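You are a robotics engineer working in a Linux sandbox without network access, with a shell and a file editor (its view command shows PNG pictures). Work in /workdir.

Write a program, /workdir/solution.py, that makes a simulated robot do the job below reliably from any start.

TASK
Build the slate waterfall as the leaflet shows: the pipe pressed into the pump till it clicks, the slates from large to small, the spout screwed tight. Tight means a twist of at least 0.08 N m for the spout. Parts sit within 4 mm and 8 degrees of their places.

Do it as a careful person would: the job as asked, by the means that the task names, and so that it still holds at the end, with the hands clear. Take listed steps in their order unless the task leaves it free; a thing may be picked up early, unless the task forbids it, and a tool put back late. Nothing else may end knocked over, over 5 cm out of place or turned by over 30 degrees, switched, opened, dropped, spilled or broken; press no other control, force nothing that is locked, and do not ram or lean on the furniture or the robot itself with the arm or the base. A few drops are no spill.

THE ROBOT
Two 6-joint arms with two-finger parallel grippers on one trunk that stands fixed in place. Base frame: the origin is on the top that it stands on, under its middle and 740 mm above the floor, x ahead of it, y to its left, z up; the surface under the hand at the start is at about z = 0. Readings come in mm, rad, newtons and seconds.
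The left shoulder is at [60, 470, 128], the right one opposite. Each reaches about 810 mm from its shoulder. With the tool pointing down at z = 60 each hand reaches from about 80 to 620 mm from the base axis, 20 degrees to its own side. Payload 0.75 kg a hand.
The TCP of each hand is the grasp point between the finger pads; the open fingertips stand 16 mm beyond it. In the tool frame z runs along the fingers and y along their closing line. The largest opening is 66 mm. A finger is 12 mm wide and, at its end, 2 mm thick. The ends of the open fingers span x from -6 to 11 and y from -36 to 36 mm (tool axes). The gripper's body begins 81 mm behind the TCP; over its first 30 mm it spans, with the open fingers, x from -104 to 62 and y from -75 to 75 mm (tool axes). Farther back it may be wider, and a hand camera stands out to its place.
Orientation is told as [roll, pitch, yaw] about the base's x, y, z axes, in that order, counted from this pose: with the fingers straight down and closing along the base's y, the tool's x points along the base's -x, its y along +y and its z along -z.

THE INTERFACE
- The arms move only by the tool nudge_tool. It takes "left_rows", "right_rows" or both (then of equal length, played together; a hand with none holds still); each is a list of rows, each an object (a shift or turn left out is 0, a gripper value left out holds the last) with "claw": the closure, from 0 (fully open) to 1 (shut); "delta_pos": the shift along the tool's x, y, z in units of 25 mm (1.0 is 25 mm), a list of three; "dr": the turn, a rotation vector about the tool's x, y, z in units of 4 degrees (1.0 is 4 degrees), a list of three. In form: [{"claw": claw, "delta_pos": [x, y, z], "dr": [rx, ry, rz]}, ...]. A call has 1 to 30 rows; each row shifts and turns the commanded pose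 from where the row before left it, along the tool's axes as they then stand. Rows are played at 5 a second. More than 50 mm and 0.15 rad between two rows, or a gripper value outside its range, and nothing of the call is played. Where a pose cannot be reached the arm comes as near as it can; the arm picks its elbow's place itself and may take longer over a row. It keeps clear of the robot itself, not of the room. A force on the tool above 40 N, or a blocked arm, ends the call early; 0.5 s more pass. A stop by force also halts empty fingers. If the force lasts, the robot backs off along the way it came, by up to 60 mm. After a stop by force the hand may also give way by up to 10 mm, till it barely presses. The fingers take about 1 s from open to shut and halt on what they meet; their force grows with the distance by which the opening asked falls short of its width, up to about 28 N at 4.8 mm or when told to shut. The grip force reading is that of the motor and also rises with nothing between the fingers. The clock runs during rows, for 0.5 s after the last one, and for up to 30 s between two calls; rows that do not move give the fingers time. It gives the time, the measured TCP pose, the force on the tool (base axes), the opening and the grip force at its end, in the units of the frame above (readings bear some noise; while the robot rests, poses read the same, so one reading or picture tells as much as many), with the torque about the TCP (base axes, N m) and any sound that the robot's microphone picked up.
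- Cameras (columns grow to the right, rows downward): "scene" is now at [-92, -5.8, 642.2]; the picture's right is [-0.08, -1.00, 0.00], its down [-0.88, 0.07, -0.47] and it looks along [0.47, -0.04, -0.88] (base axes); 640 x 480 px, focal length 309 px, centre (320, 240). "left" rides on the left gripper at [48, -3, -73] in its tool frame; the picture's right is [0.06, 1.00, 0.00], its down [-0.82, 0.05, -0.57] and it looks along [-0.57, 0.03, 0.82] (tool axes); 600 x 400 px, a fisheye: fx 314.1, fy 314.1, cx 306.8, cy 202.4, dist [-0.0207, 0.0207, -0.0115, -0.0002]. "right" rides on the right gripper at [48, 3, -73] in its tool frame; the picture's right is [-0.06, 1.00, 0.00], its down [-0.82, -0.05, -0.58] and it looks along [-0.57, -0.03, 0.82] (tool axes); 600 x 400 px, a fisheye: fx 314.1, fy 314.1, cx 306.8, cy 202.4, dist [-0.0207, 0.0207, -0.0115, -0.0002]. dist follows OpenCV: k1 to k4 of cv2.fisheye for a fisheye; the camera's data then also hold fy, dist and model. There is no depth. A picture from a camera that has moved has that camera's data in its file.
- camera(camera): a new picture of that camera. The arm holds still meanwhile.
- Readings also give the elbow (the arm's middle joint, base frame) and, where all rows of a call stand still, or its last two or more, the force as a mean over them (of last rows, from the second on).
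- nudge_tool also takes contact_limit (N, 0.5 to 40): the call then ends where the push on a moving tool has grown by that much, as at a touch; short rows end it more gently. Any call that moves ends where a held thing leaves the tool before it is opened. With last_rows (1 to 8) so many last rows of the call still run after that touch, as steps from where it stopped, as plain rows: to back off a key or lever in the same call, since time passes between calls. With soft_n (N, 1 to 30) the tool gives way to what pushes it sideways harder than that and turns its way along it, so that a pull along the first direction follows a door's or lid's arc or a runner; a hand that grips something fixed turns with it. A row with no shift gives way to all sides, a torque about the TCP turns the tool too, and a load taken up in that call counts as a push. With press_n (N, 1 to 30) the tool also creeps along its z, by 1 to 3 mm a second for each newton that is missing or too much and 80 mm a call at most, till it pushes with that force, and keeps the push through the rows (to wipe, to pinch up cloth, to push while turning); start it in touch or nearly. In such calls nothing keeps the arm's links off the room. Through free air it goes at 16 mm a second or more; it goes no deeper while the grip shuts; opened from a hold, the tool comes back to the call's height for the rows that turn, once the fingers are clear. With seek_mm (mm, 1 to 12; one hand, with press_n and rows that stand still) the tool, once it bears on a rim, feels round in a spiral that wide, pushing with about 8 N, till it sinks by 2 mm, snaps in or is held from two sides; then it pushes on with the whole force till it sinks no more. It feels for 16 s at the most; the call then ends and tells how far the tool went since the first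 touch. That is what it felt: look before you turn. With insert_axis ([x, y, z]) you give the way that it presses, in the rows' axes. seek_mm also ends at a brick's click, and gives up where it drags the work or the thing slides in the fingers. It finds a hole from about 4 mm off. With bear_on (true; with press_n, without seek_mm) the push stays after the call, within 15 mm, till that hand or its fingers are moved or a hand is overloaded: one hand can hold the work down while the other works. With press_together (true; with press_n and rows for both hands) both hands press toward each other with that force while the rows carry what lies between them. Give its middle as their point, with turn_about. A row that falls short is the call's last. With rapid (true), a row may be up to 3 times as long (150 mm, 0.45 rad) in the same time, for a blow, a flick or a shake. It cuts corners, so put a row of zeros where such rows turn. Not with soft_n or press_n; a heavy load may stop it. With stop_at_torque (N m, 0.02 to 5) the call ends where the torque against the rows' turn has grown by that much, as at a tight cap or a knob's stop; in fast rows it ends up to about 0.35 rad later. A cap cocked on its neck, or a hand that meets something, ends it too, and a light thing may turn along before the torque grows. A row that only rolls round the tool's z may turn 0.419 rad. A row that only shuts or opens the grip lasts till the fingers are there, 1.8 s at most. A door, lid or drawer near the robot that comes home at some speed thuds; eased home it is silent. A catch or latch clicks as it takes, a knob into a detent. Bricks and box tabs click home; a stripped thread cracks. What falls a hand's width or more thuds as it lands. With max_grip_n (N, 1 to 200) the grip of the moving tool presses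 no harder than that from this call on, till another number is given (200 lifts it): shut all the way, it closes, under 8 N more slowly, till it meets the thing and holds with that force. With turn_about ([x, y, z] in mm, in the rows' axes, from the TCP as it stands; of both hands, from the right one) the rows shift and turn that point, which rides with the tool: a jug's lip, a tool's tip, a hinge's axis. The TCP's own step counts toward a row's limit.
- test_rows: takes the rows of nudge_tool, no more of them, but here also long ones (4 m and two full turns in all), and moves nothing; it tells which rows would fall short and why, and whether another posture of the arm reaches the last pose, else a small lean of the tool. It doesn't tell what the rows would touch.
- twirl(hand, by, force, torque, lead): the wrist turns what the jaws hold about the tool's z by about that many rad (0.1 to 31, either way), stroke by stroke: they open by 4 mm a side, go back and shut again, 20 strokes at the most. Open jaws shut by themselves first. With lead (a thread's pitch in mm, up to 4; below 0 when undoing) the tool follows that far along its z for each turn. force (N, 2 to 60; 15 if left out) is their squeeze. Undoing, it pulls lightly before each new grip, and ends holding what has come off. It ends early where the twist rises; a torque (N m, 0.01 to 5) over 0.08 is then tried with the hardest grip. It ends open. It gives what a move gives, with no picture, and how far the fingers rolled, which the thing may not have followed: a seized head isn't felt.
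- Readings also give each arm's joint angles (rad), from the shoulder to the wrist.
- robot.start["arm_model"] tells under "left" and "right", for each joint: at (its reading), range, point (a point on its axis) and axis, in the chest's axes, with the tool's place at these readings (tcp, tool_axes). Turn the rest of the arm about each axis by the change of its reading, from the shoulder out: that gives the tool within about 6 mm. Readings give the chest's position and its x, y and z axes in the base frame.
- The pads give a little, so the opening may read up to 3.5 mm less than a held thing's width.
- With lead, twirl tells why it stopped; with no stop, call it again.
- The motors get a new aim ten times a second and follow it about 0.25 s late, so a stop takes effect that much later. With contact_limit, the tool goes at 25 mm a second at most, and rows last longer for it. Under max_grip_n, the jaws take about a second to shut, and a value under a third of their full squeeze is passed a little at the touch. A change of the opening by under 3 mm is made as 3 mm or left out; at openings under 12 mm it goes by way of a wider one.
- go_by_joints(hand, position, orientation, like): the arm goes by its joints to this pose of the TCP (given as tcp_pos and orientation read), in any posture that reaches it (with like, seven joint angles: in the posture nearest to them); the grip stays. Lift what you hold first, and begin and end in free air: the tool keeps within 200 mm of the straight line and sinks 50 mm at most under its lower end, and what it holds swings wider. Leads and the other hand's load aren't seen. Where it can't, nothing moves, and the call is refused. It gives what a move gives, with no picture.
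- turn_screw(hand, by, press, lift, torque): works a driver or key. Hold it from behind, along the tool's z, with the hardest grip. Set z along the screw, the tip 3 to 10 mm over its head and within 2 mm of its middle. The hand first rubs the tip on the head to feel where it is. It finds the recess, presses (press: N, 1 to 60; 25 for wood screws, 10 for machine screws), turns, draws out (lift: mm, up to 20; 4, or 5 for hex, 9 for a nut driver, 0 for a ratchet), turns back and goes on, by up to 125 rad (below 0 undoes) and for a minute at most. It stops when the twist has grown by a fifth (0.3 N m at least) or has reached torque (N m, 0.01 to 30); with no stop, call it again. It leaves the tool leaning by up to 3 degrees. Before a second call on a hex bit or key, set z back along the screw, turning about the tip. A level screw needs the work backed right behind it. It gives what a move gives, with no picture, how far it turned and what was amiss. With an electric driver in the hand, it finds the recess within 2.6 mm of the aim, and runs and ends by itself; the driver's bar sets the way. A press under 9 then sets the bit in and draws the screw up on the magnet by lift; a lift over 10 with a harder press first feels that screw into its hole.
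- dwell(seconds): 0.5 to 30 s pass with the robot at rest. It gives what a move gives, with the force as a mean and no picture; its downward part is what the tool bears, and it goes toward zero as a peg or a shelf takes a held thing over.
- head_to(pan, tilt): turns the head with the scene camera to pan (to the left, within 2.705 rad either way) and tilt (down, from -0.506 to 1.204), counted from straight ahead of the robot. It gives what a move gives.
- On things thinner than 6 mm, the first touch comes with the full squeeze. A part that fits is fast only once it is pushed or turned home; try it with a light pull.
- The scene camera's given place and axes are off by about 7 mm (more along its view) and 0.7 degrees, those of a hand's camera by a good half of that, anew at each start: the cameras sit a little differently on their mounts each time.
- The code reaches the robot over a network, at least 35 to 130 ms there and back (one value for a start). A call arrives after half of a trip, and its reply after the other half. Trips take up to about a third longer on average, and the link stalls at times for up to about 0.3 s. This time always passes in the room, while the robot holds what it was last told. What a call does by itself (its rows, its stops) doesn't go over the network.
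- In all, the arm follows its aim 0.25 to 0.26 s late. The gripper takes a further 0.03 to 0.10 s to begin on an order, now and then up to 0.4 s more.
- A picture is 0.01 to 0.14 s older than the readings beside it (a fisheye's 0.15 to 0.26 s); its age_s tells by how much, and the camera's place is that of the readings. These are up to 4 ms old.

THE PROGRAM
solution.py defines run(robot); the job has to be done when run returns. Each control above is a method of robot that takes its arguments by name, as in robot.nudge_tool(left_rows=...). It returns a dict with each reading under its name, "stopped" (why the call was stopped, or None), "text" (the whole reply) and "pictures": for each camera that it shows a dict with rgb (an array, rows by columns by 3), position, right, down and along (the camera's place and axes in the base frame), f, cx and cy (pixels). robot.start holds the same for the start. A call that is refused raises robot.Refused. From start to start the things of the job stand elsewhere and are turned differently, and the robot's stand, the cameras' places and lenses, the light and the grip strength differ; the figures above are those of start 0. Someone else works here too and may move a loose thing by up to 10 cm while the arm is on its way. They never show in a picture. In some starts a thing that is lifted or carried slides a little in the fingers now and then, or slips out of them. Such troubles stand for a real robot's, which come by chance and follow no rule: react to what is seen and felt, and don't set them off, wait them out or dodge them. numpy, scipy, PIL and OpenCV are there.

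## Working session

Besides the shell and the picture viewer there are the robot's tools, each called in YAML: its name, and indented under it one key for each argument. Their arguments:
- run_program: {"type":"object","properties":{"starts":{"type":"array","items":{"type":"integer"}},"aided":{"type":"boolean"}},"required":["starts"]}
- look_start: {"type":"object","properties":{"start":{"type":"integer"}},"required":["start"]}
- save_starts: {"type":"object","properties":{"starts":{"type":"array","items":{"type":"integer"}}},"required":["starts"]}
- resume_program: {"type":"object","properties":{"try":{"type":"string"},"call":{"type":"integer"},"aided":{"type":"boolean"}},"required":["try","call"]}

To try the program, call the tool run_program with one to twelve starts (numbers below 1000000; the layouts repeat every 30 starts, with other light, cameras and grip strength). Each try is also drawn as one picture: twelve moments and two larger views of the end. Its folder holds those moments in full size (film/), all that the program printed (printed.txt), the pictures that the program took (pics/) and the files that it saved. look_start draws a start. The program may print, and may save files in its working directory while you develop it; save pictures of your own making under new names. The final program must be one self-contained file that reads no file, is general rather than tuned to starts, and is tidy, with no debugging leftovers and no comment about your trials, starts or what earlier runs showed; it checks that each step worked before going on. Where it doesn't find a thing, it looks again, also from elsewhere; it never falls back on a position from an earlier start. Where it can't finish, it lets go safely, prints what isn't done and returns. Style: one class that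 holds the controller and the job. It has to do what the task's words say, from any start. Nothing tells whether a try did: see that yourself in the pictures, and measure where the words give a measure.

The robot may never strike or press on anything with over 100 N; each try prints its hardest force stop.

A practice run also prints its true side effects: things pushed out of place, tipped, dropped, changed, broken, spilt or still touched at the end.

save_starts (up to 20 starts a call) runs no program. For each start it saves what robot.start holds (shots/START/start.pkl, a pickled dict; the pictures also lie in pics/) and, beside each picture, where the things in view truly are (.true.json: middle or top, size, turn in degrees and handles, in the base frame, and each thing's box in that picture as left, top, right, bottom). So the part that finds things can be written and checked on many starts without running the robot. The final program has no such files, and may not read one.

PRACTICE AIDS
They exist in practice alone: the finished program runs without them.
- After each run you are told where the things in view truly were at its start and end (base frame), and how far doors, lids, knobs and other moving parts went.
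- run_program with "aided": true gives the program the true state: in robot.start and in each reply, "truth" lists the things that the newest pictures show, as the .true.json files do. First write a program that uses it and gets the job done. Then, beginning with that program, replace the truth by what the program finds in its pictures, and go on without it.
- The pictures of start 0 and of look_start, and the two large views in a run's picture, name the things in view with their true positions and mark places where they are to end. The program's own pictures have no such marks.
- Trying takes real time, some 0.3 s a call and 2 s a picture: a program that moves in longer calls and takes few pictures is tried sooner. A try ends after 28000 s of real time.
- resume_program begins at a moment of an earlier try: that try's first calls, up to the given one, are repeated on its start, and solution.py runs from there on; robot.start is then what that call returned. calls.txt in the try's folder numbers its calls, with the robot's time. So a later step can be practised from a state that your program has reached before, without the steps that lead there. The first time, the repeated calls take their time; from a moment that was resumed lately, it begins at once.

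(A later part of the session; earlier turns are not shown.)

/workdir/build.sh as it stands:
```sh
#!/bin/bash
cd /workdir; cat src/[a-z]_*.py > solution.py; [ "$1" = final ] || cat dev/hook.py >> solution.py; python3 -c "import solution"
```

```bash
cd /workdir && sed -n 901,1330p src/g_job.py; cat mkexp; ls dev; cat dev/exp20.py
```

```text
        held = self.arms[hand].held
        return self.steer(hand, pose @ inverse(held.pose), held.pose[:3, 3], held_up)

    def lower(self, hand, course, heights):
        """Lowers the held part through these heights along `course`, which gives its pose at each.
        Tells whether it has come to bear on something."""
        arm, least = self.arms[hand], math.inf
        for height in heights:
            least = min(least + 0.5, arm.force[2])
            behind = self.steer_held(hand, course(height))[2]
            if behind > max(2.2, 6 - 0.75 * (arm.force[2] - least)):
                return True
        return False

    def enter(self, hand, course, step):
        """Taps the held part lightly on its guide's opening, a little aside each time, till it sinks in."""
        ledge = step.entry
        for offset in TAP_OFFSETS[:8 if step.kind == "pipe" else None] @ turn(2, yaw_of(self.tool(hand))).T:
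            for rise in (5, 2):
                self.steer_held(hand, shifted(course(ledge + rise), offset))
            for depth, needed in ((2, 0.8), (4.5, 2.2), (7, 3.5)):
                self.steer_held(hand, shifted(course(ledge - depth), offset), held_up=1.2)
                height = self.held_pose(hand)[2, 3]
                if height < max(ledge - 3.5, step.rest + 1.5):
                    return True
                if height > ledge - needed:
                    break
            if step.kind == "pipe":
                self.steer_held(hand, course(step.entry + 8))
                self.sight_foot(hand, 0.8 * (height - step.entry))
            else:
                ledge = np.clip(height, step.entry - 2.5, step.entry + 2.5)
        return False

    def sight_foot(self, hand, excess):
        """One picture can't tell whether the pipe has slid or swung in the fingers. Once a touch has told by how
        much its foot was thought too high, a picture gives the swing."""
        held, view = self.arms[hand].held, self.picture(hand)
        tool = self.tool(hand)
        starts = [tool @ held.pose @ make_pose((0, 0, 43 - excess), turn(1, angle)) @ upright(0, 0, -43)
                  for angle in (0, 0.04, -0.04, 0.08, -0.08)]
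        result = self.best_fit([view], SHAPES["held pipe"], held, starts, [0, 1, 0, 0.03, 0.05, 0])
        if result.support > 0.6:
            held.pose = inverse(tool) @ result.pose

    def insert(self, hand, step, goal):
        """Takes the held part from just over its guide down till it bears on its seat. Tells whether it got there."""
        def course(height):
            pose = shifted(goal, (height - goal[2, 3]) * UP)
            return self.on_pipe(pose) if step.guide == "pipe" else pose

        if self.lower(hand, course, step.entry + np.array([24, 18, 13, 9, 6])) or not self.enter(hand, course, step):
            return False
        heights = np.r_[np.arange(step.entry - 12, step.rest + 3, -5),
                        np.arange(step.rest + 1, step.place[2, 3] - 12, -3)]
        borne = self.lower(hand, course, heights[heights < self.held_pose(hand)[2, 3]])
        if step.kind == "deck" and not self.seated(hand, step):
            borne = self.ease_in(hand, step, nearest_stance("deck", self.basin.pose @ step.place, goal))
        if not self.seated(hand, step):
            self.check_hold(hand, free=False)
        return borne and self.seated(hand, step) or step.kind == "pipe" and self.clicked

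    def seated(self, hand, step):
        pose = self.held_pose(hand)
        return step.place[2, 3] - 3 < pose[2, 3] < step.rest + 2.5 and tilt_of(pose) < 0.06

    def ease_in(self, hand, step, goal):
        """Lifts the deck off the basin's rim and lowers it again, a bit aside and turned each time, till it is in."""
        heights = step.rest + np.arange(15, -7, -3)
        for count, offset in enumerate(TAP_OFFSETS[:12]):
            pose = goal @ upright(*offset[:2], -goal[2, 3], 0.004 * math.sqrt(count) * math.sin(1.7 * count))
            self.steer_held(hand, shifted(pose, (step.rest + 19) * UP))
            if count % 4 == 0:
                self.check_hold(hand)
            if self.lower(hand, lambda height: shifted(pose, height * UP), heights) and self.seated(hand, step):
                return True
        return False

    def place(self, hand, step):
        """Sets the held part in its place, upright however it lay, and lets go of it."""
        arm, top = self.arms[hand], self.hover_height(step)
        self.regard_as(hand, step.kind)
        goal = self.best_place(hand, step, arm.held.grip)[1]
        view = self.carry(hand, shifted(goal, (top - goal[2, 3]) * UP))
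        for attempt in range(3):
            if self.held_pose(hand)[2, 3] > step.entry + 45 or attempt:
                self.slide(hand, shifted(goal, (step.entry + 30 - goal[2, 3]) * UP) @ inverse(arm.held.pose))
                view = self.check_hold(hand)
            if arm.held.askew:
                raise RuntimeError(f"the {step.kind} lies askew in the fingers")
            self.check_guide(hand, view, self.part(step.guide))
            goal = nearest_stance(step.kind, self.goal(step), goal)
            if self.insert(hand, step, goal):
                self.built.append(Record(kind=step.kind, pose=goal, step=step))
                self.sort_hints()
                self.let_go(hand, self.built[-1], top)
                return
            self.rise(hand, step.entry + 30 - self.held_pose(hand)[2, 3])
            self.begin_steering(hand)
        raise RuntimeError(f"the {step.kind} doesn't go into its place")

    def put_down(self, hand, pose):
        """Sets the held part on the table, or the pipe into its stand, where it becomes a loose thing."""
        def course(height):
            return shifted(pose, height * UP)

        held = self.arms[hand].held
        self.carry(hand, course(TRAVEL_HEIGHT))
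        self.slide(hand, course(60 if held.kind == "pipe" else 30) @ inverse(held.pose))
        if held.kind != "pipe":
            self.lower(hand, course, [20, 12, 6, 2, -1, -4, -7])
        elif self.insert(hand, INTO_STAND, pose):
            self.stands = []
        else:
            raise RuntimeError("the pipe doesn't go back into its stand")
        there = self.held_pose(hand)
        if there[2, 3] > 12:
            raise RuntimeError(f"something is in the way of the {held.kind}")
        there = upright(*there[:2, 3], INTO_STAND.rest if held.kind == "pipe" else 0, yaw_of(there))
        self.hints.append(Record(kind=held.kind.removeprefix("leaning "), pose=there, score=2.0))
        self.sort_hints()
        self.let_go(hand, self.hints[-1], TRAVEL_HEIGHT)

    def set_aside(self, hand):
        """Frees a hand of what it holds."""
        held = self.arms[hand].held
        if held.kind == "pipe" and self.stands:
            return self.put_down(hand, self.stands[0].pose)
        options = [self.best_pick(hand, there, held.grip)
                   for spot in self.free_spots(held, [held.kind]) for there in spot]
        cost, pose = min(options, key=lambda option: option[0] + self.random.uniform(), default=(math.inf, None))
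        if cost == math.inf:
            raise RuntimeError(f"there is no room to put the {held.kind} down")
        self.put_down(hand, pose)

    # ------------------------------------------------------------ the pipe's click and the spout's thread

    def press_home(self, pipe):
        """Takes the pipe by its stud, so that the fingertips bear on its shoulder, and pushes, harder each time,
        till it clicks."""
        top = pipe.pose[2, 3] + 60
        plan = self.plan_regrip(pipe, "stud", top)
        hand, arm = plan.hand, self.arms[plan.hand]
        self.approach(pipe, plan, top)
        self.shut(hand, plan.grip, "pipe")
        start = self.tool(hand)
        for force in PUSHES:
            rest = self.joints_for(hand, shifted(start, (self.tool(hand) - start)[2, 3] * UP))
            if not self.clicked and rest is not None:
                give = force * thrust(hand, rest, PAD)
                firm = rest + lead(hand, rest, way_of(give)) + give
                self.play(hand, [*np.linspace(arm.aim, firm, 6)[1:], firm, firm])
        self.play(hand, list(np.linspace(arm.aim, arm.q + lead(hand, arm.q), 4)[1:]))
        self.set_opening(hand, plan.grip.width + 16)
        self.rise(hand, 60)

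    def plan_stroke(self, hand, axis):
        """The cost and the tool poses, a step apart, of a stroke that turns the spout in, with the fingers
        as upright as the arm's reach allows while its elbow stays bent."""
        outward = math.atan2(*(axis - SHOULDER[hand][:2])[::-1])
        boxes, balls = self.obstacles(*self.built), hand_balls(41)
        for bend, lean, steps in itertools.product((0.75, 0.55, 0.35), STROKE_LEANS, (10, 8, 6, 5, 4)):
            height = PIPE_SHOULDER + 4.3 + 5 * math.cos(lean) + 6 * math.sin(lean)
            poses = [make_pose((*axis, height), tool_axes(outward - k * STROKE_STEP, lean))
                     @ upright(-5 * math.sin(lean), 0, -11) for k in range(-steps, steps + 1)]
            path = [self.joints_for(hand, shifted(pose, rise * UP)) for pose in poses for rise in (0, 8)]
            if all(q is not None and q[2] > bend for q in path) and self.clearance(hand, path, boxes, balls).min() > 8:
                return 10 * (lean + 1 - bend), poses
        return math.inf, None

    def swing(self, hand, poses):
        """Takes the open fingers round the spout through these poses, a little raised."""
        self.sweep(hand, [self.joints_for(hand, shifted(pose, 5 * UP)) for pose in poses], 1.2)

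    def stroke(self, hand, poses, grip=None, friction=0.0):
        """Steps through the poses with open fingers, or with the spout in the grip till it resists.
        Gives the twist at each step."""
        held_up = -math.inf if grip else math.inf
        for rise in (2, 0, 0, 0):
            if abs(self.steer(hand, shifted(poses[0], rise * UP), PAD, held_up)[2]) < 1.3 and not rise:
                break
        if grip:
            self.shut(hand, grip, "spout")
        twists = []
        for pose in poses[1:]:
            miss = self.steer(hand, pose, PAD, held_up)
            twists.append(self.arms[hand].twist - friction)
            if grip and (resists(twists) or norm(miss[:2]) > 2.5):
                break
        if grip:
            self.set_opening(hand, grip.width + 16)
        return twists

    def tighten(self, spout):
        """Screws the spout down stroke by stroke, which also sets the pipe upright. The wrist's own friction is
        felt first, with open fingers. The spout is tight when a fresh grip meets the full twist at once."""
        top = spout.pose[2, 3] + 52
        costs = {hand: self.plan_stroke(hand, self.basin.pose[:2, 3])[0] for hand in HANDS}
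        plan = self.plan_regrip(spout, "spout", top, place=lambda hand, grip: (costs[hand], None))
        hand, grip = plan.hand, plan.grip
        entry = self.approach(spout, plan, top) @ grip.pose
        aside = spout.pose[:2, 3] - self.basin.pose[:2, 3]
        poses = self.plan_stroke(hand, self.basin.pose[:2, 3] + aside / max(1, norm(aside)))[1]
        if poses is None:
            raise RuntimeError("the spout is too far away to be turned")
        middle = len(poses) // 2
        self.slide(hand, shifted(poses[middle], 5 * UP), 0.4)
        self.swing(hand, poses[middle::-1])
        twists = self.stroke(hand, poses)
        friction, self.tight = np.median(twists), False
        for _ in range(math.ceil(MOST_TURN / STROKE_STEP / len(twists))):
            self.swing(hand, poses[len(twists)::-1])
            self.rezero(hand)
            twists = self.stroke(hand, poses, grip, friction)
            if len(twists) <= 5 and resists(twists):
                self.tight = True
                break
        self.swing(hand, [poses[k] for k in np.linspace(len(twists), middle, len(poses)).round().astype(int)])
        self.slide(hand, shifted(entry, 5 * UP), 0.4)
        self.rise(hand, 50)
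        self.part("pipe").pose = self.goal(self.part("pipe").step)

    def turn_back(self, slate):
        """Takes the top slate, which lies loose under the spout, by its sides and turns it to its place."""
        top = slate.pose[2, 3] + 60
        plan = self.plan_regrip(slate, slate.kind, top)
        goal = nearest_stance(slate.kind, self.goal(slate.step), plan.start)
        error = wrap(yaw_of(plan.start) - yaw_of(goal))
        start = yaw_of(self.approach(slate, plan, top)) - yaw_of(goal)
        self.shut(plan.hand, plan.grip, slate.kind)
        for yaw in np.linspace(start, start - error, 5)[1:]:
            self.steer(plan.hand, goal @ upright(0, 0, 0, yaw) @ plan.grip.pose, PAD, -math.inf)
        self.open_round(plan.hand, self.tool(plan.hand), plan.grip, slate)
        self.rise(plan.hand, 60)

    # ------------------------------------------------------------ the steps

    def fetch(self, step):
        """Takes the step's part in a hand that can place it, by way of a spot on the table if need be."""
        for _ in range(5):
            thing = self.find(step.kind)
            plan = self.plan_direct(thing, step)
            direct = plan is not None and plan.cost < 7
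            if not direct:
                relay = self.plan_relay(thing, step)
                direct = plan is not None and (relay is None or plan.cost < relay.cost + 2)
                plan = plan if direct else relay
            plan = plan or step.kind in SLATES and self.plan_drag(thing)
            if not plan:
                raise RuntimeError(f"no hand can take the {step.kind} to its place")
            if direct and self.sighted_by != plan.hand:
                self.inspect(plan.hand)
            if thing.views[0].hand != plan.hand and not self.confirm(plan.hand, thing):
                continue
            plan.start = nearest_stance(thing.kind, thing.pose, plan.start)
            if not plan.grip.width:
                self.drag(thing, plan)
                continue
            self.pick(thing, plan)
            if direct:
                return plan.hand
            self.regard_as(plan.hand, plan.kind)
            self.put_down(plan.hand, plan.end)
        raise RuntimeError(f"the {step.kind} can't be brought to a hand")

    def review(self, thing):
        """Inspects a part at the top of the work, twice if need be. Tells what is amiss with it, or None."""
        for _ in range(2):
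            self.inspect(self.sighted_by or self.nearer_hand(self.basin.pose[:3, 3]))
            miss = inverse(nearest_stance(thing.kind, self.goal(thing.step), thing.pose)) @ thing.pose
            proud = thing.step.rest - thing.step.place[2, 3] if thing.kind == "spout" and not self.tight else 0
            turned = abs(yaw_of(miss)) > 0.085 and not SHAPES[thing.kind].round
            aside = norm(miss[:2, 3]) > (6 if thing.step.guide == "pipe" and not self.tight else 3.5) + 2 * proud
            if thing.seen and not aside and not turned and miss[2, 3] < proud + 3:
                return None
        return "sits off its place" if thing.seen else "isn't seen in its place"

    def landed(self, step):
        """Whether a part that has left the fingers over its place has come down there."""
        point, self.lost_at = self.lost_at, None
        if point is None or norm(point[:2] - self.goal(step)[:2, 3]) > 15:
            return False
        thing = Record(kind=step.kind, pose=self.goal(step), step=step, support=0)
        self.built.append(thing)
        try:
            self.inspect(self.sighted_by or self.nearer_hand(point))
        finally:
            if thing.support < 0.6:
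                self.built.pop()
        self.sort_hints()
        return self.built[-1] is thing

    def complete(self, step):
        """Does what is left to do of a step."""
        if self.built[-1].step is not step and not self.landed(step):
            self.place(self.fetch(step), step)
        thing = self.built[-1]
        fault = self.review(thing)
        if fault and thing.seen and step.kind not in ("pipe", "spout"):
            top = self.hover_height(step)
            plan = self.plan_regrip(thing, step.kind, max(top, thing.pose[2, 3] + 52),
                                    place=lambda hand, grip: self.best_place(hand, step, grip))
            self.pick(thing, plan, top)
            self.place(plan.hand, step)
            fault = self.review(self.built[-1])
        if step.kind == "pipe" and not self.clicked:
            self.press_home(thing)
            if not self.clicked:
                raise RuntimeError("the pipe hasn't clicked")
            fault = self.review(thing)
        if step.kind == "spout" and not self.tight:
            self.tighten(thing)
            fault = self.review(thing)
            self.tight &= not (fault and thing.seen)
            if not self.tight:
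                raise RuntimeError(f"the spout {fault or 'is loose'}")
        if fault:
            self.remarks.append(f"the {step.kind} {fault}")

    def align(self, slate):
        """Sees whether the tightening has turned the top slate, and turns it back if so."""
        fault = self.review(slate)
        if fault and slate.seen:
            self.turn_back(slate)
            fault = self.review(slate)
        if fault:
            raise RuntimeError(f"the {slate.kind} {fault}")

    def retreat(self, hand):
        """Draws a hand up till it is in free air; toward its shoulder too, where it can't go straight up."""
        arm = self.arms[hand]
        for _ in range(9):
            if self.clearance(hand, arm.q, self.screens() + GUARDS, self.balls(hand), CLUTTER_HEIGHT)[0] < 12:
                q = self.joints_for(hand, shifted(self.tool(hand), 30 * UP))
                self.sweep(hand, [arm.q - (0, 0.06, 0, 0, 0, 0) if q is None else q], 0.7)
        arm.aim = arm.q
        self.rezero(hand)

    def recover(self):
        """Brings the hands up into free air and frees them. A part that has left the fingers is looked for
        below them, where it may also lie on its side."""
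        self.refuted, dropped = [], {}
        for hand, arm in self.arms.items():
            if arm.held and arm.opening < arm.held.width - 5:
                dropped[standing(arm.held.kind)] = self.lost_at = self.held_pose(hand)[:3, 3] * (1, 1, 0)
                arm.held = None
            if not arm.parked:
                if arm.held is None:
                    self.set_opening(hand, arm.opening + 12)
                self.retreat(hand)
        if self.basin_lost:
            self.survey()
        for hand, arm in self.arms.items():
            if arm.held:
                self.set_aside(hand)
                self.sighted_by = None
        for kind, point in dropped.items():
            region = np.clip(point[:2] + [[-250], [250]], *TABLE)
            self.regions.update({fallen: region for fallen in FALLEN if standing(fallen) == kind})
            self.scan(point, kind)

    def persist(self, action, *arguments):
        """Does something, and after trouble tries again, a few times."""
        self.setbacks = []
        for attempt in range(ATTEMPTS):
            try:
                if attempt:
                    self.recover()
                return action(*arguments)
            except Exception:
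                self.setbacks.append(self.plan)
                if attempt == ATTEMPTS - 1:
                    raise

    def begin(self):
        """Measures the basin, and the pipe, which stands in the way of whatever is taken near it."""
        if self.basin_lost:
            self.survey()
        self.inspect(self.nearer_hand(self.basin.pose[:3, 3]))
        self.find("pipe")

    def give_up(self, hand):
        """Lowers what can't be put down properly till it touches something, and lets go of it there."""
        arm, start = self.arms[hand], self.held_pose(hand)
            self.begin_steering(hand)
            self.lower(hand, lambda height: shifted(start, (height - start[2, 3]) * UP),
                       np.arange(start[2, 3], -10, -4))
        arm.held = None
        self.set_opening(hand, arm.opening + 16)
        self.retreat(hand)

    def withdraw(self):
        """Frees the hands and takes them to their rests."""
        self.basin_lost = False
            self.recover()
        for hand in HANDS:
            if self.arms[hand].held:
                self.give_up(hand)
            self.park(hand)

    def build(self):
        """Does the leaflet's steps in their order, takes the hands clear and tells what isn't done."""
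        left = list(STEPS)
        try:
            self.persist(self.begin)
            while left:
                self.persist(self.complete, left[0])
                left.pop(0)
            self.persist(self.align, self.part(SLATES[-1]))
        except Exception as trouble:
            self.remarks += [str(trouble), *(f"not done: {step.kind}" for step in left)]
        try:
            self.persist(self.withdraw)
        except Exception as trouble:
            self.remarks.append(f"the hands aren't clear: {trouble}")
        print("\n".join(self.remarks) or "The waterfall is built.")


def run(robot):
    Builder(robot).build()
#!/bin/bash
# mkexp checkpoint.pkl exp.py
cd /workdir; cat src/[a-z]_*.py dev/hook.py > solution.py
python3 -c "import sys,zlib,base64; print('BLOB=%r' % base64.b64encode(zlib.compress(open('$1','rb').read())).decode())" >> solution.py
cat dev/$2 >> solution.py; python3 -c "import solution"; echo $1
base_explore.py
basinfits.pkl
cal1.pkl
cal2.pkl
cal3.pkl
cl.py
collect.py
crowd.py
e1.py
e2.py
ed.py
exp1.py
exp10.py
exp11.py
exp12.py
exp13.py
exp14.py
exp15.py
exp16.py
exp17.py
exp18.py
exp19.py
exp2.py
exp20.py
exp3.py
exp4.py
exp5.py
exp6.py
exp7.py
exp8.py
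exp9.py
exp_sc.py
fitm.py
fitm2.py
hf.py
holds.py
hook.py
kin.py
kin0.py
leaf.pkl
lib.py
lst.py
mc.py
mont.py
motion_test.py
oracle.py
others.py
ov.py
p1.txt
p2.txt
plan.py
plan2.py
pnpdeck.py
pump1.py
pump2.py
pump3.py
raw.py
rehold.py
sc.py
sc2.py
sc3.py
sc4.py
sc5.py
sc6.py
sc7.py
sc8.py
scan.py
shapes0.py
showlog.py
t.py
t1.py
t10.py
t11.py
t12.py
t13.py
t14.py
t15.py
t16.py
t17.py
t18.py
t19.py
t2.py
t20.py
t21.py
t22.py
t3.py
t30.py
t31.py
t32.py
t33.py
t34.py
t35.py
t36.py
t37.py
t4.py
t40.py
t41.py
t42.py
t43.py
t44.py
t5.py
t50.py
t51.py
t52.py
t53.py
t54.py
t5b.py
t6.py
t60.py
t61.py
t62.py
t63.py
t64.py
t65.py
t66.py
t67.py
t7.py
t8.py
t9.py
top.pkl
views.pkl
def _run(robot):
    s=restore(robot,BLOB); s.setbacks=[]; s.note(robot.start); LOG.job=s
    for a in s.arms.values(): a.aim=a.q; a.parked=np.abs(a.q-PARKED['left' if a is s.arms['left'] else 'right']).max()<0.1
    k=len(s.built)-1; st=STEPS[k]
    h='right'; a=s.arms[h]; g=make_grip(HOLDS[st.kind],24,*HOLDS[st.kind].ways[0])
    s.forget(max(s.at_hand(st.kind),key=lambda t:t.score))
    a.held=Record(kind=st.kind,pose=inverse(g.pose),width=g.width,grip=g,support=None)
    a.trim=np.zeros((2,6)); s.recover()
    for st in STEPS[k:]: s.persist(s.complete, st)
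    s.persist(s.align, s.part(SLATES[-1])); s.persist(s.withdraw); print(s.remarks)
```

```bash
cd /workdir && ./mkexp runs/076_start325/ck_12_1050.pkl exp20.py; sed -n 1080,1100p runs/076_start325/calls.txt | cut -c1-160
```

```text
runs/076_start325/ck_12_1050.pkl
1080 1403.9 s dwell
1081 1404.0 s camera
1082 1404.9 s nudge_tool
1083 1405.6 s nudge_tool
1084 1406.4 s nudge_tool
1085 1407.2 s nudge_tool
1086 1407.9 s nudge_tool
1087 1408.7 s nudge_tool
1088 1409.5 s nudge_tool
1089 1410.3 s nudge_tool
1090 1411.1 s nudge_tool
1091 1411.8 s nudge_tool
1092 1412.6 s nudge_tool
1093 1413.9 s nudge_tool
1094 1415.1 s nudge_tool
1095 1416.9 s nudge_tool
1096 1417.7 s go_by_joints
1097 1424.3 s nudge_tool
1098 1426.8 s nudge_tool
1099 1433.4 s nudge_tool
1100 1434.5 s dwell
```

resume_program:
  try: "076_start325"
  call: 1093
  aided: true

```text
start 325: the program ran to its end; ended at 2155 s after 575 calls; force stops 0; side effects: none; picture: runs/078_start325/film.png
truly, at the start (base frame, mm): waterfall basin middle [345.0, 80.0, 28.0], turned -96.0 degrees; cordless pump middle [67.0, 181.0, 17.0], turned 25.0 degrees; filter jacket middle [144.0, 327.0, 13.0], turned 79.0 degrees; basin deck middle [414.0, 354.0, 11.0], turned 90.0 degrees; largest slate middle [137.0, 46.0, 5.0], turned 26.0 degrees; spacer middle [396.0, -88.0, 7.0], turned 176.0 degrees; large slate middle [313.0, -86.0, 5.0], turned 175.0 degrees; spacer middle [408.0, -187.0, 7.0], turned 105.0 degrees; middle slate middle [251.0, 292.0, 5.0], turned -18.0 degrees; spacer middle [472.0, 92.0, 7.0], turned 145.0 degrees; small slate middle [139.0, -140.0, 5.0], turned -27.0 degrees; spacer middle [318.0, -176.0, 7.0], turned 128.0 degrees; smallest slate middle [96.0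, -249.0, 5.0], turned -130.0 degrees; plant cup middle [473.0, -186.0, 33.0], turned 104.0 degrees; plant cup middle [277.0, -363.0, 33.0], turned -61.0 degrees; riser pipe middle [272.0, 479.0, 84.0], turned -81.0 degrees
truly, at the end (base frame, mm): waterfall basin middle [345.0, 80.0, 28.0], turned -96.0 degrees; basin deck middle [344.0, 81.0, 57.0], turned -96.0 degrees; largest slate middle [345.0, 80.0, 72.0], turned 84.0 degrees; large slate middle [345.0, 80.0, 96.0], turned 143.0 degrees; middle slate middle [345.0, 80.0, 120.0], turned 23.0 degrees; spacer middle [345.0, 81.0, 156.0], turned 109.0 degrees; small slate middle [345.0, 81.0, 144.0], turned -74.0 degrees; smallest slate middle [345.0, 81.0, 168.0], turned -6.0 degrees; plant cup middle [307.0, 164.0, 56.0], turned 171.0 degrees; plant cup middle [381.0, -2.0, 56.0], turned 148.0 degrees; spout middle [345.0, 80.0, 189.0], turned -105.0 degrees; wiper head middle [55.0, 735.0, 23.0], turned -90.0 degrees; rake head middle [105.0, 795.0, 22.0], turned -90.0 degrees; cottage middle [250.0, -585.0, 26.0], turned -90.0 degrees; brush head middle [5.0, 795.0, 20.0], turned -90.0 degrees; fir trunk middle [335.0, -595.0, 34.0], turned -90.0 degrees
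[]
rec 2 tests 77 END t=2154 cpu=20 pics=47 mem=260
```

```bash
cd /workdir && ./st 078_start325 | grep -v "confirm -> False" | head -40 | cut -c1-200; ./build.sh; cat dev/hook.py | head -120
```

```text
## 078_start325 [] rec 2 tests 77 END t=2154 cpu=20 pics=47 mem=260 
1646 put_down (150.0 0.0 0.0 y45.0 t0.0)
small:1434 spacer:1466 smallest:1606 spout:1735 


# ======== development hook (not part of the solution)
import pickle, traceback, time, functools
np.set_printoptions(precision=1, suppress=True, linewidth=200)
LOG = Record(steps=[], fits=[], views=[], job=None, t=0, truth={}, depth=0, pics=0, calls=0, images={})
def pp(P): return "(%.1f %.1f %.1f y%.1f t%.1f)" % (*P[:3, 3], math.degrees(yaw_of(P)), math.degrees(tilt_of(P)))
class Abort(BaseException): pass
LINES = []
def say(*a): LINES.append(" ".join(map(str, ("%4.0f" % LOG.t, *a))))
class Spy:
    def __init__(s, r): s.r = r; s.start = r.start; s.Refused = r.Refused
    def __getattr__(s, n):
        def f(**k):
            LOG.calls += 1
            try: r = getattr(s.r, n)(**k)
            except s.r.Refused as e: say("REFUSED", n, e); raise
            LOG.t = r.get("time_s", LOG.t)
            if n == "camera": LOG.pics += 1; LOG.last = r["pictures"][k["camera"]]; LOG.truth = r.get("truth", [])
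            extra = [l for l in r["text"].splitlines() if l and not l.startswith(("time_s", "left_", "right_", "chest", "head pan", "Picture", "picture", "left joints", "right joints", "stopped in"))]
            if n == "test_rows": LOG.tests = getattr(LOG, "tests", 0) + 1; LOG.calls -= 0
            elif r.get("stopped") or "press_n" in k or any(w in r["text"] for w in ("heard", "short")): say("REPLY", n, r.get("stopped"), extra)
            return r
        return f
_mv = make_view
def make_view(p):
    v = _mv(p); v.index = LOG.pics; LOG.images[v.index] = cv2.imencode('.jpg', np.asarray(p['rgb']), [1, 97, cv2.IMWRITE_JPEG_SAMPLING_FACTOR, cv2.IMWRITE_JPEG_SAMPLING_FACTOR_444])[1]; return v
_fit = fit
NAMES = {id(s): k for k, s in SHAPES.items()}
def fit(views, shape, pose, *a, **k):
    r = _fit(views, shape, pose, *a, **k)
    import sys
    who = sys._getframe(1).f_code.co_name
    if who in ("<genexpr>", "best_fit", "locate"):
        fr = sys._getframe(1)
        while fr.f_code.co_name in ("<genexpr>", "best_fit", "locate", "<listcomp>"): fr = fr.f_back
        who = fr.f_code.co_name
    if who not in ("detect", "stand_support") and (who != "sight_basin" or r.support > 0.75):
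        LOG.fits.append(dict(who=who, kind=NAMES.get(id(shape), "?"), t=LOG.t, pose=r.pose, start=pose, support=r.support, seen=r.seen, tools={h: LOG.job.tool(h) for h in HANDS}, args=(a, k),
                             views=[(v.index, v.hand, v.pose.copy(), v.lens, m.uv.astype(np.float32), m.agree.astype(np.float16), np.packbits(v.free > 0.5)) for v, m in zip(views, r.matches)]))
        r.n = len(LOG.fits) - 1
        if who in ("check_guide",) or who in VERBOSE:
            d = inverse(pose) @ r.pose
            say("fit#%d" % (len(LOG.fits) - 1), who, NAMES.get(id(shape)), "sup %.2f seen %.2f n%d" % (r.support, r.seen, len(r.matches[-1].agree)), "moved", d[:3, 3], np.degrees(to_rotvec(d[:3, :3])),
                *(["rel", pp(inverse(LOG.job.basin.pose) @ r.pose)] if who == "measure" else []))
    return r
VERBOSE = ()
def trace(name, before=None, after=None):
    f = getattr(Builder, name)
    def g(self, *a, **k):
        LOG.job = self
        if before: say(name, before(self, *a, **k))
        LOG.depth += 1
        try: r = f(self, *a, **k)
        except RuntimeError as e:
            if not getattr(e, "told", 0): e.told = 1; say("TROUBLE in", name, e)
            raise
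        except Exception as e:
            if not getattr(e, "told", 0): e.told = 1; say("TROUBLE CRASH in", name, traceback.format_exc()[-900:]); print("CRASH", traceback.format_exc()[-500:])
            raise
        finally: LOG.depth -= 1
        if after: say(name, "->", after(self, r, *a, **k))
        return r
    setattr(Builder, name, g)
def tr(thing):
    T = [t for t in LOG.truth if norm(thing.pose[:2, 3] - t["centre"][:2]) < 20]
    return "".join(" true %s %s y%.0f" % (t["name"], t["centre"], t["yaw"]) for t in T[:1])
def flush_later(s, r, *a): return flush(s, None)
def plan_text(s, p, *a, **k): return p and "%s lean %d w %d cost %.1f from %s to %s" % (p.hand, p.grip.lean, p.grip.width, p.cost, pp(p.start), p.end is not None and pp(p.end))
trace("survey", None, lambda s, r: "leaflets " + str([l.pose[:2, 3] for l in s.leaflets]) + " " + " ".join("%s(%.0f,%.0f)%.2f" % (t.kind.split()[0], *t.pose[:2, 3], t.score) for t in s.loose))
trace("confirm", None, lambda s, r, h, t: "%s %s %s %s %.2f #%d" % (r, h, t.kind, pp(t.pose), t.score, len(LOG.fits) - 1) + tr(t))
trace("inspect", None, lambda s, r, h: h + " basin " + pp(s.basin.pose) + tr(s.basin))
def checkpoint(s, name):
    d = {k: v for k, v in s.__dict__.items() if k not in ("robot", "overviews")}
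    class P(pickle.Pickler):
        def persistent_id(_, o):
            if isinstance(o, Record) and hasattr(o, "tones"): return "view"
            if isinstance(o, Record) and hasattr(o, "entry"): return "step%d" % [id(x) for x in STEPS].index(id(o))
    with open("ck_%s_%d.pkl" % (name, LOG.calls), "wb") as f: P(f).dump(d)
def restore(robot, blob):
    import io, base64, zlib
    class U(pickle.Unpickler):
        def persistent_load(_, p): return None if p == "view" else STEPS[int(p[4:])]
    s = Builder.__new__(Builder); s.__dict__.update(U(io.BytesIO(zlib.decompress(base64.b64decode(blob)))).load()); s.robot = robot; s.overviews = []; s.__dict__.setdefault("lost_at", None); s.__dict__.setdefault("regions", dict.fromkeys(KIT, TABLE)); LOG.job = s
    return s
_comp = Builder.complete
def complete(s, st):
    if LOG.t > TMAX: raise Abort("too long")
    if not s.setbacks: checkpoint(s, "%02d" % [id(x) for x in STEPS].index(id(st)))
    say("install ======== " + st.kind); return _comp(s, st)
Builder.complete = complete
TMAX = 4500
_tight = Builder.tighten
def tighten(s, t):
    checkpoint(s, "tight"); return _tight(s, t)
Builder.tighten = tighten
_rec = Builder.recover
def recover(s):
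    LOG.rec = getattr(LOG, "rec", 0) + (LOG.depth > 0 or bool(s.setbacks))
    if LOG.rec > MAXREC: raise Abort("too many recoveries")
    return _rec(s)
MAXREC = 8
Builder.recover = recover
trace("plan_direct", None, None) ; trace("plan_relay", None, plan_text)
trace("pick", lambda s, t, p, *a: t.kind + " " + plan_text(s, p), lambda s, r, t, p, *a: "width %.1f" % s.arms[p.hand].opening)
trace("measure", None, lambda s, r, v, t: "%s seen %s #%d sup %.2f rel %s" % (t.kind, t.seen, LOG.best.n, LOG.best.support, pp(inverse(s.basin.pose) @ t.pose)))
trace("landed", None, None); trace("resolve", None, lambda s, r, t, k: "%s %s #%d" % (r, t.kind, len(LOG.fits))); trace("withdraw"); trace("align"); trace("give_up", lambda s, h: h); trace("drag", lambda s, t, p: t.kind + " " + plan_text(s, p), flush_later); trace("complete"); trace("begin"); trace("plan_regrip", None, plan_text); trace("review", None, lambda s, r, t: r and "FAULT " + r); trace("turn_back", lambda s, t: pp(t.pose), flush_later); trace("tighten", None, lambda s, r, t: s.tight)
trace("press_home", None, lambda s, r, h: s.clicked); trace("put_down", lambda s, h, p: pp(p)); trace("place", lambda s, h, st: h); trace("recover", lambda s: ""); trace("fetch")
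_steer = Builder.steer
STEPLOG = []
def steer(s, h, pose, point=(0, 0, 0), *aa, **k):
    a = s.arms[h]; rec = dict(t=LOG.t, hand=h, aim0=a.aim.copy(), q0=a.q.copy(), wanted=s.joints_for(h, pose), held=a.held and a.held.kind, trim=a.trim.copy())
    r = _steer(s, h, pose, point, *aa, **k); rec.update(aim=a.aim.copy(), q=a.q.copy(), miss=r, force=a.force); LOG.steps.append(rec); STEPLOG.append("%.0f:%.1f,%.1f,%.1f|%.0f" % (apply(pose, point)[2], *r, s.arms[h].force[2])); return r
Builder.steer = steer
def flush(s, r, *a, **k):
    t = " ".join(STEPLOG if len(STEPLOG) < 14 else STEPLOG[2:9] + [".."] + STEPLOG[-5:]); STEPLOG.clear(); return ("CONTACT " if r else "") + t
trace("lower", None, flush); trace("ease_in", None, lambda s, r, h, *a: str(r) + pp(s.held_pose(h)))
trace("stroke", None, lambda s, r, *a: STEPLOG.clear() or " ".join("%.0f" % (100 * x) for x in r))
def _enter_text(s, r, *a):
    t = "%s after %d steps: " % (r, len(STEPLOG)) + " ".join(STEPLOG[-14:]); STEPLOG.clear(); return t
```

run_program:
  starts: [336,337,338,339,340,341,342,343]
  aided: true

```text
start 336: the program ran to its end; ended at 2529 s after 2568 calls; force stops 0; side effects: none; picture: runs/079_start336/film.png
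truly, at the start (base frame, mm): waterfall basin middle [335.0, 201.0, 28.0], turned -73.0 degrees; cordless pump middle [190.0, 378.0, 17.0], turned -64.0 degrees; filter jacket middle [87.0, 600.0, 13.0], turned -141.0 degrees; basin deck middle [417.0, 512.0, 11.0], turned 85.0 degrees; largest slate middle [105.0, 161.0, 5.0], turned -65.0 degrees; spacer middle [344.0, -140.0, 7.0], turned -102.0 degrees; large slate middle [100.0, 14.0, 5.0], turned 93.0 degrees; spacer middle [472.0, 114.0, 7.0], turned 3.0 degrees; middle slate middle [429.0, -35.0, 5.0], turned -144.0 degrees; spacer middle [478.0, -145.0, 7.0], turned -100.0 degrees; small slate middle [551.0, -65.0, 5.0], turned -38.0 degrees; spacer middle [419.0, -204.0, 7.0], turned -157.0 degrees; smallest slate middle [383.0, -304.0, 5.0], turned 95.0 degrees; plant cup middle [544.0, -215.0, 33.0], turned 129.0 degrees; plant cup middle [343.0, -68.0, 33.0], turned -87.0 degrees; riser pipe middle [279.0, 533.0, 84.0], turned -126.0 degrees
truly, at the end (base frame, mm): waterfall basin middle [335.0, 201.0, 28.0], turned -73.0 degrees; basin deck middle [335.0, 201.0, 57.0], turned -74.0 degrees; largest slate middle [335.0, 200.0, 72.0], turned -73.0 degrees; large slate middle [336.0, 200.0, 96.0], turned 167.0 degrees; middle slate middle [335.0, 200.0, 120.0], turned -133.0 degrees; spacer middle [335.0, 200.0, 156.0], turned 36.0 degrees; small slate middle [335.0, 201.0, 144.0], turned 127.0 degrees; smallest slate middle [335.0, 201.0, 168.0], turned -161.0 degrees; plant cup middle [269.0, 262.0, 56.0], turned 172.0 degrees; plant cup middle [402.0, 138.0, 56.0], turned 49.0 degrees; spout middle [335.0, 200.0, 189.0], turned -129.0 degrees; wiper head middle [55.0, 835.0, 23.0], turned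 -90.0 degrees; garden base middle [305.0, -680.0, 12.0], turned -90.0 degrees; pipe holder middle [278.0, 532.0, 15.0], turned -126.0 degrees; cottage middle [250.0, -485.0, 26.0], turned -90.0 degrees; rake head middle [105.0, 895.0, 22.0], turned -90.0 degrees
The waterfall is built.
rec 2 tests 944 END t=2529 cpu=97 pics=184 mem=370

start 337: the program ran to its end; ended at 3263 s after 2824 calls; force stops 0; side effects: none; picture: runs/079_start337/film.png
truly, at the start (base frame, mm): waterfall basin middle [217.0, 177.0, 28.0], turned 157.0 degrees; cordless pump middle [190.0, 352.0, 17.0], turned 34.0 degrees; filter jacket middle [115.0, 629.0, 13.0], turned 165.0 degrees; basin deck middle [385.0, 487.0, 11.0], turned -97.0 degrees; largest slate middle [445.0, -78.0, 5.0], turned 65.0 degrees; spacer middle [557.0, -51.0, 7.0], turned -167.0 degrees; large slate middle [415.0, 220.0, 5.0], turned 120.0 degrees; spacer middle [515.0, -206.0, 7.0], turned 134.0 degrees; middle slate middle [163.0, -271.0, 5.0], turned -135.0 degrees; spacer middle [404.0, 106.0, 7.0], turned -127.0 degrees; small slate middle [629.0, -117.0, 5.0], turned 20.0 degrees; spacer middle [653.0, -40.0, 7.0], turned 140.0 degrees; smallest slate middle [292.0, -163.0, 5.0], turned 9.0 degrees; plant cup middle [292.0, -231.0, 33.0], turned 88.0 degrees; plant cup middle [461.0, 54.0, 33.0], turned 174.0 degrees; riser pipe middle [204.0, 520.0, 84.0], turned -69.0 degrees
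truly, at the end (base frame, mm): waterfall basin middle [218.0, 178.0, 28.0], turned 157.0 degrees; basin deck middle [219.0, 178.0, 57.0], turned 157.0 degrees; largest slate middle [220.0, 179.0, 72.0], turned -24.0 degrees; large slate middle [221.0, 180.0, 96.0], turned -148.0 degrees; middle slate middle [221.0, 181.0, 120.0], turned -90.0 degrees; small slate middle [222.0, 181.0, 144.0], turned 159.0 degrees; smallest slate middle [222.0, 182.0, 168.0], turned -152.0 degrees; plant cup middle [309.0, 190.0, 56.0], turned -132.0 degrees; plant cup middle [129.0, 166.0, 56.0], turned -124.0 degrees; spout middle [222.0, 182.0, 190.0], turned -145.0 degrees; wiper head middle [55.0, 835.0, 23.0], turned -90.0 degrees; pipe holder middle [203.0, 515.0, 15.0], turned -69.0 degrees; garden base middle [305.0, -680.0, 12.0], turned -90.0 degrees; cottage middle [250.0, -485.0, 26.0], turned -90.0 degrees; brush head middle [5.0, 895.0, 20.0], turned -90.0 degrees; fir trunk middle [335.0, -495.0, 34.0], turned -90.0 degrees
the spout is loose
not done: spout
rec 8 tests 561 END t=3263 cpu=105 pics=209 mem=482

start 338: the program ran to its end; ended at 1920 s after 1698 calls; force stops 0; side effects: none; picture: runs/079_start338/film.png
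truly, at the start (base frame, mm): waterfall basin middle [324.0, -34.0, 28.0], turned -87.0 degrees; cordless pump middle [147.0, 123.0, 17.0], turned -41.0 degrees; filter jacket middle [460.0, 36.0, 13.0], turned -72.0 degrees; basin deck middle [345.0, 265.0, 11.0], turned -116.0 degrees; largest slate middle [248.0, -247.0, 5.0], turned -84.0 degrees; spacer middle [490.0, -537.0, 7.0], turned -50.0 degrees; large slate middle [27.0, -227.0, 5.0], turned 13.0 degrees; spacer middle [200.0, -90.0, 7.0], turned 16.0 degrees; middle slate middle [377.0, -300.0, 5.0], turned -103.0 degrees; spacer middle [537.0, -278.0, 7.0], turned 86.0 degrees; small slate middle [371.0, -468.0, 5.0], turned -96.0 degrees; spacer middle [336.0, -179.0, 7.0], turned -95.0 degrees; smallest slate middle [118.0, -327.0, 5.0], turned 47.0 degrees; plant cup middle [481.0, -417.0, 33.0], turned -144.0 degrees; plant cup middle [411.0, -212.0, 33.0], turned 83.0 degrees; riser pipe middle [177.0, 257.0, 84.0], turned -119.0 degrees
truly, at the end (base frame, mm): waterfall basin middle [325.0, -33.0, 28.0], turned -87.0 degrees; basin deck middle [325.0, -32.0, 57.0], turned -87.0 degrees; largest slate middle [325.0, -33.0, 72.0], turned -88.0 degrees; large slate middle [325.0, -33.0, 96.0], turned 152.0 degrees; spacer middle [325.0, -33.0, 84.0], turned 77.0 degrees; middle slate middle [325.0, -33.0, 120.0], turned -148.0 degrees; spacer middle [325.0, -33.0, 132.0], turned 118.0 degrees; small slate middle [325.0, -33.0, 144.0], turned 114.0 degrees; spacer middle [325.0, -33.0, 108.0], turned -123.0 degrees; smallest slate middle [325.0, -33.0, 168.0], turned 1.0 degrees; plant cup middle [276.0, 44.0, 56.0], turned -54.0 degrees; plant cup middle [374.0, -108.0, 56.0], turned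 173.0 degrees; riser pipe middle [325.0, -33.0, 105.0], turned -101.0 degrees; spout middle [325.0, -33.0, 189.0], turned -171.0 degrees; wiper head middle [55.0, 635.0, 23.0], turned -90.0 degrees; rake head middle [105.0, 695.0, 22.0], turned -90.0 degrees
The waterfall is built.
rec 2 tests 243 END t=1920 cpu=65 pics=168 mem=367

start 339: the program ran to its end; ended at 2159 s after 1986 calls; force stops 0; side effects: none; picture: runs/079_start339/film.png
truly, at the start (base frame, mm): waterfall basin middle [299.0, 54.0, 28.0], turned -26.0 degrees; cordless pump middle [314.0, 298.0, 17.0], turned 110.0 degrees; filter jacket middle [190.0, 352.0, 13.0], turned -4.0 degrees; basin deck middle [391.0, 436.0, 11.0], turned -170.0 degrees; largest slate middle [301.0, -198.0, 5.0], turned 10.0 degrees; spacer middle [229.0, -118.0, 7.0], turned 6.0 degrees; large slate middle [422.0, -372.0, 5.0], turned -1.0 degrees; spacer middle [375.0, -124.0, 7.0], turned -144.0 degrees; middle slate middle [104.0, -268.0, 5.0], turned -70.0 degrees; spacer middle [219.0, -333.0, 7.0], turned 147.0 degrees; small slate middle [608.0, -290.0, 5.0], turned -106.0 degrees; spacer middle [290.0, -296.0, 7.0], turned 84.0 degrees; smallest slate middle [119.0, 73.0, 5.0], turned -81.0 degrees; plant cup middle [128.0, -46.0, 33.0], turned 96.0 degrees; plant cup middle [478.0, -293.0, 33.0], turned -46.0 degrees; riser pipe middle [220.0, 421.0, 84.0], turned -101.0 degrees
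truly, at the end (base frame, mm): waterfall basin middle [299.0, 54.0, 28.0], turned -26.0 degrees; basin deck middle [300.0, 54.0, 57.0], turned -26.0 degrees; largest slate middle [300.0, 54.0, 72.0], turned 153.0 degrees; large slate middle [300.0, 54.0, 96.0], turned 33.0 degrees; middle slate middle [300.0, 54.0, 120.0], turned 93.0 degrees; small slate middle [300.0, 54.0, 144.0], turned 171.0 degrees; smallest slate middle [300.0, 54.0, 168.0], turned -120.0 degrees; plant cup middle [390.0, 61.0, 56.0], turned 71.0 degrees; plant cup middle [210.0, 47.0, 56.0], turned -60.0 degrees; spout middle [299.0, 54.0, 189.0], turned -82.0 degrees; tamper head middle [105.0, 685.0, 21.0], turned -90.0 degrees; wiper head middle [5.0, 685.0, 23.0], turned -90.0 degrees; cottage middle [200.0, -635.0, 26.0], turned -90.0 degrees; rake head middle [55.0, 745.0, 22.0], turned -90.0 degrees; cottage roof middle [200.0, -540.0, 16.0], turned -90.0 degrees; fir trunk middle [285.0, -645.0, 34.0], turned -90.0 degrees
The waterfall is built.
rec 2 tests 565 END t=2159 cpu=85 pics=170 mem=388

start 340: the program ran to its end; ended at 1762 s after 1372 calls; force stops 0; side effects: none; picture: runs/079_start340/film.png
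truly, at the start (base frame, mm): waterfall basin middle [300.0, 7.0, 28.0], turned -95.0 degrees; cordless pump middle [463.0, 42.0, 17.0], turned -125.0 degrees; filter jacket middle [189.0, 269.0, 13.0], turned -119.0 degrees; basin deck middle [351.0, 245.0, 11.0], turned 87.0 degrees; largest slate middle [263.0, -223.0, 5.0], turned -114.0 degrees; spacer middle [467.0, -69.0, 7.0], turned 158.0 degrees; large slate middle [436.0, -511.0, 5.0], turned 22.0 degrees; spacer middle [458.0, -268.0, 7.0], turned -43.0 degrees; middle slate middle [382.0, -196.0, 5.0], turned 118.0 degrees; spacer middle [471.0, -116.0, 7.0], turned 107.0 degrees; small slate middle [260.0, -360.0, 5.0], turned -28.0 degrees; spacer middle [148.0, -236.0, 7.0], turned 46.0 degrees; smallest slate middle [216.0, -453.0, 5.0], turned -113.0 degrees; plant cup middle [155.0, -130.0, 33.0], turned -171.0 degrees; plant cup middle [504.0, -424.0, 33.0], turned -85.0 degrees; riser pipe middle [187.0, 370.0, 84.0], turned -118.0 degrees
truly, at the end (base frame, mm): waterfall basin middle [300.0, 7.0, 28.0], turned -95.0 degrees; basin deck middle [300.0, 7.0, 57.0], turned 86.0 degrees; largest slate middle [300.0, 7.0, 72.0], turned -95.0 degrees; spacer middle [300.0, 6.0, 84.0], turned 138.0 degrees; large slate middle [300.0, 7.0, 96.0], turned -35.0 degrees; middle slate middle [300.0, 6.0, 120.0], turned 24.0 degrees; spacer middle [300.0, 6.0, 132.0], turned 146.0 degrees; small slate middle [300.0, 6.0, 144.0], turned 104.0 degrees; spacer middle [299.0, 6.0, 108.0], turned 115.0 degrees; smallest slate middle [300.0, 6.0, 168.0], turned -6.0 degrees; plant cup middle [340.0, -75.0, 56.0], turned -114.0 degrees; plant cup middle [260.0, 89.0, 56.0], turned 6.0 degrees; riser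 pipe middle [300.0, 7.0, 105.0], turned -93.0 degrees; spout middle [300.0, 7.0, 189.0], turned -172.0 degrees; wiper head middle [55.0, 635.0, 23.0], turned -90.0 degrees; rake head middle [105.0, 695.0, 22.0], turned -90.0 degrees
The waterfall is built.
rec 1 tests 50 END t=1762 cpu=66 pics=155 mem=365

start 341: the program ran to its end; ended at 2191 s after 1849 calls; force stops 0; side effects: none; picture: runs/079_start341/film.png
truly, at the start (base frame, mm): waterfall basin middle [310.0, 112.0, 28.0], turned -87.0 degrees; cordless pump middle [278.0, 278.0, 17.0], turned 105.0 degrees; filter jacket middle [151.0, 51.0, 13.0], turned -144.0 degrees; basin deck middle [400.0, 350.0, 11.0], turned -90.0 degrees; largest slate middle [291.0, -196.0, 5.0], turned 148.0 degrees; spacer middle [494.0, -168.0, 7.0], turned -71.0 degrees; large slate middle [415.0, -75.0, 5.0], turned -81.0 degrees; spacer middle [222.0, -365.0, 7.0], turned -172.0 degrees; middle slate middle [268.0, -83.0, 5.0], turned -172.0 degrees; spacer middle [451.0, 177.0, 7.0], turned 42.0 degrees; small slate middle [395.0, -421.0, 5.0], turned -65.0 degrees; spacer middle [510.0, -318.0, 7.0], turned -173.0 degrees; smallest slate middle [72.0, -298.0, 5.0], turned -104.0 degrees; plant cup middle [48.0, -102.0, 33.0], turned 123.0 degrees; plant cup middle [448.0, -330.0, 33.0], turned 75.0 degrees; riser pipe middle [156.0, 325.0, 84.0], turned -62.0 degrees
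truly, at the end (base frame, mm): waterfall basin middle [310.0, 112.0, 28.0], turned -87.0 degrees; basin deck middle [310.0, 113.0, 57.0], turned -87.0 degrees; largest slate middle [310.0, 113.0, 72.0], turned 93.0 degrees; large slate middle [311.0, 113.0, 96.0], turned -27.0 degrees; spacer middle [310.0, 113.0, 156.0], turned -17.0 degrees; middle slate middle [311.0, 113.0, 120.0], turned -148.0 degrees; small slate middle [311.0, 113.0, 144.0], turned 113.0 degrees; smallest slate middle [310.0, 113.0, 168.0], turned 5.0 degrees; plant cup middle [360.0, 37.0, 56.0], turned 81.0 degrees; plant cup middle [260.0, 188.0, 56.0], turned -43.0 degrees; spout middle [310.0, 113.0, 189.0], turned 92.0 degrees; wiper head middle [55.0, 735.0, 23.0], turned -90.0 degrees; rake head middle [105.0, 795.0, 22.0], turned -90.0 degrees; cottage middle [250.0, -585.0, 26.0], turned -90.0 degrees; brush head middle [5.0, 795.0, 20.0], turned -90.0 degrees; fir trunk middle [335.0, -595.0, 34.0], turned -90.0 degrees
The waterfall is built.
rec 1 tests 400 END t=2191 cpu=79 pics=184 mem=411

start 342: the program ran to its end; ended at 2485 s after 1896 calls; force stops 0; side effects: none; picture: runs/079_start342/film.png
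truly, at the start (base frame, mm): waterfall basin middle [305.0, -10.0, 28.0], turned -90.0 degrees; cordless pump middle [480.0, 368.0, 17.0], turned 65.0 degrees; filter jacket middle [179.0, 255.0, 13.0], turned 120.0 degrees; basin deck middle [362.0, 211.0, 11.0], turned 8.0 degrees; largest slate middle [146.0, -216.0, 5.0], turned 171.0 degrees; spacer middle [507.0, -375.0, 7.0], turned 74.0 degrees; large slate middle [127.0, 21.0, 5.0], turned -163.0 degrees; spacer middle [306.0, -525.0, 7.0], turned -111.0 degrees; middle slate middle [447.0, -75.0, 5.0], turned -15.0 degrees; spacer middle [361.0, -425.0, 7.0], turned 51.0 degrees; small slate middle [447.0, -196.0, 5.0], turned -11.0 degrees; spacer middle [510.0, -268.0, 7.0], turned 59.0 degrees; smallest slate middle [275.0, -454.0, 5.0], turned 136.0 degrees; plant cup middle [164.0, -311.0, 33.0], turned -69.0 degrees; plant cup middle [412.0, -315.0, 33.0], turned -12.0 degrees; riser pipe middle [283.0, 354.0, 84.0], turned -68.0 degrees
truly, at the end (base frame, mm): waterfall basin middle [305.0, -10.0, 28.0], turned -90.0 degrees; basin deck middle [304.0, -9.0, 57.0], turned 90.0 degrees; largest slate middle [303.0, -9.0, 72.0], turned -90.0 degrees; spacer middle [302.0, -9.0, 156.0], turned 120.0 degrees; large slate middle [303.0, -9.0, 96.0], turned -30.0 degrees; middle slate middle [302.0, -9.0, 120.0], turned 30.0 degrees; small slate middle [302.0, -9.0, 144.0], turned 109.0 degrees; smallest slate middle [301.0, -9.0, 168.0], turned -180.0 degrees; plant cup middle [350.0, -87.0, 56.0], turned 146.0 degrees; plant cup middle [258.0, 69.0, 56.0], turned 4.0 degrees; spout middle [302.0, -10.0, 189.0], turned -111.0 degrees; wiper head middle [55.0, 635.0, 23.0], turned -90.0 degrees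; rake head middle [105.0, 695.0, 22.0], turned -90.0 degrees; brush head middle [5.0, 695.0, 20.0], turned -90.0 degrees; cottage middle [250.0, -685.0, 26.0], turned -90.0 degrees; cottage roof middle [250.0, -590.0, 16.0], turned -90.0 degrees
the spout sits off its place
not done: spout
rec 7 tests 143 END t=2485 cpu=96 pics=215 mem=442

start 343: the program ran to its end; ended at 1910 s after 1904 calls; force stops 0; side effects: none; picture: runs/079_start343/film.png
truly, at the start (base frame, mm): waterfall basin middle [206.0, 77.0, 28.0], turned 19.0 degrees; cordless pump middle [265.0, 468.0, 17.0], turned 177.0 degrees; filter jacket middle [472.0, 198.0, 13.0], turned 91.0 degrees; basin deck middle [443.0, 486.0, 11.0], turned 68.0 degrees; largest slate middle [304.0, -213.0, 5.0], turned 14.0 degrees; spacer middle [235.0, -329.0, 7.0], turned -175.0 degrees; large slate middle [449.0, -169.0, 5.0], turned -120.0 degrees; spacer middle [184.0, -406.0, 7.0], turned 24.0 degrees; middle slate middle [431.0, -44.0, 5.0], turned -76.0 degrees; spacer middle [223.0, -132.0, 7.0], turned 177.0 degrees; small slate middle [487.0, -417.0, 5.0], turned 88.0 degrees; spacer middle [548.0, -221.0, 7.0], turned 0.0 degrees; smallest slate middle [411.0, -378.0, 5.0], turned -92.0 degrees; plant cup middle [508.0, -321.0, 33.0], turned 175.0 degrees; plant cup middle [361.0, -308.0, 33.0], turned 123.0 degrees; riser pipe middle [254.0, 324.0, 84.0], turned -76.0 degrees
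truly, at the end (base frame, mm): waterfall basin middle [206.0, 77.0, 28.0], turned 19.0 degrees; basin deck middle [207.0, 78.0, 57.0], turned -162.0 degrees; largest slate middle [207.0, 78.0, 72.0], turned 19.0 degrees; large slate middle [207.0, 78.0, 96.0], turned -101.0 degrees; middle slate middle [206.0, 78.0, 120.0], turned -42.0 degrees; small slate middle [207.0, 78.0, 144.0], turned 38.0 degrees; smallest slate middle [207.0, 78.0, 168.0], turned 107.0 degrees; plant cup middle [147.0, 9.0, 56.0], turned -136.0 degrees; plant cup middle [266.0, 146.0, 56.0], turned -158.0 degrees; spout middle [206.0, 78.0, 189.0], turned -13.0 degrees; wiper head middle [55.0, 735.0, 23.0], turned -90.0 degrees; rake head middle [105.0, 795.0, 22.0], turned -90.0 degrees; cottage middle [250.0, -585.0, 26.0], turned -90.0 degrees; brush head middle [5.0, 795.0, 20.0], turned -90.0 degrees; fir trunk middle [335.0, -595.0, 34.0], turned -90.0 degrees; cottage roof middle [250.0, -490.0, 16.0], turned -90.0 degrees
The waterfall is built.
rec 1 tests 584 END t=1910 cpu=69 pics=157 mem=374
```

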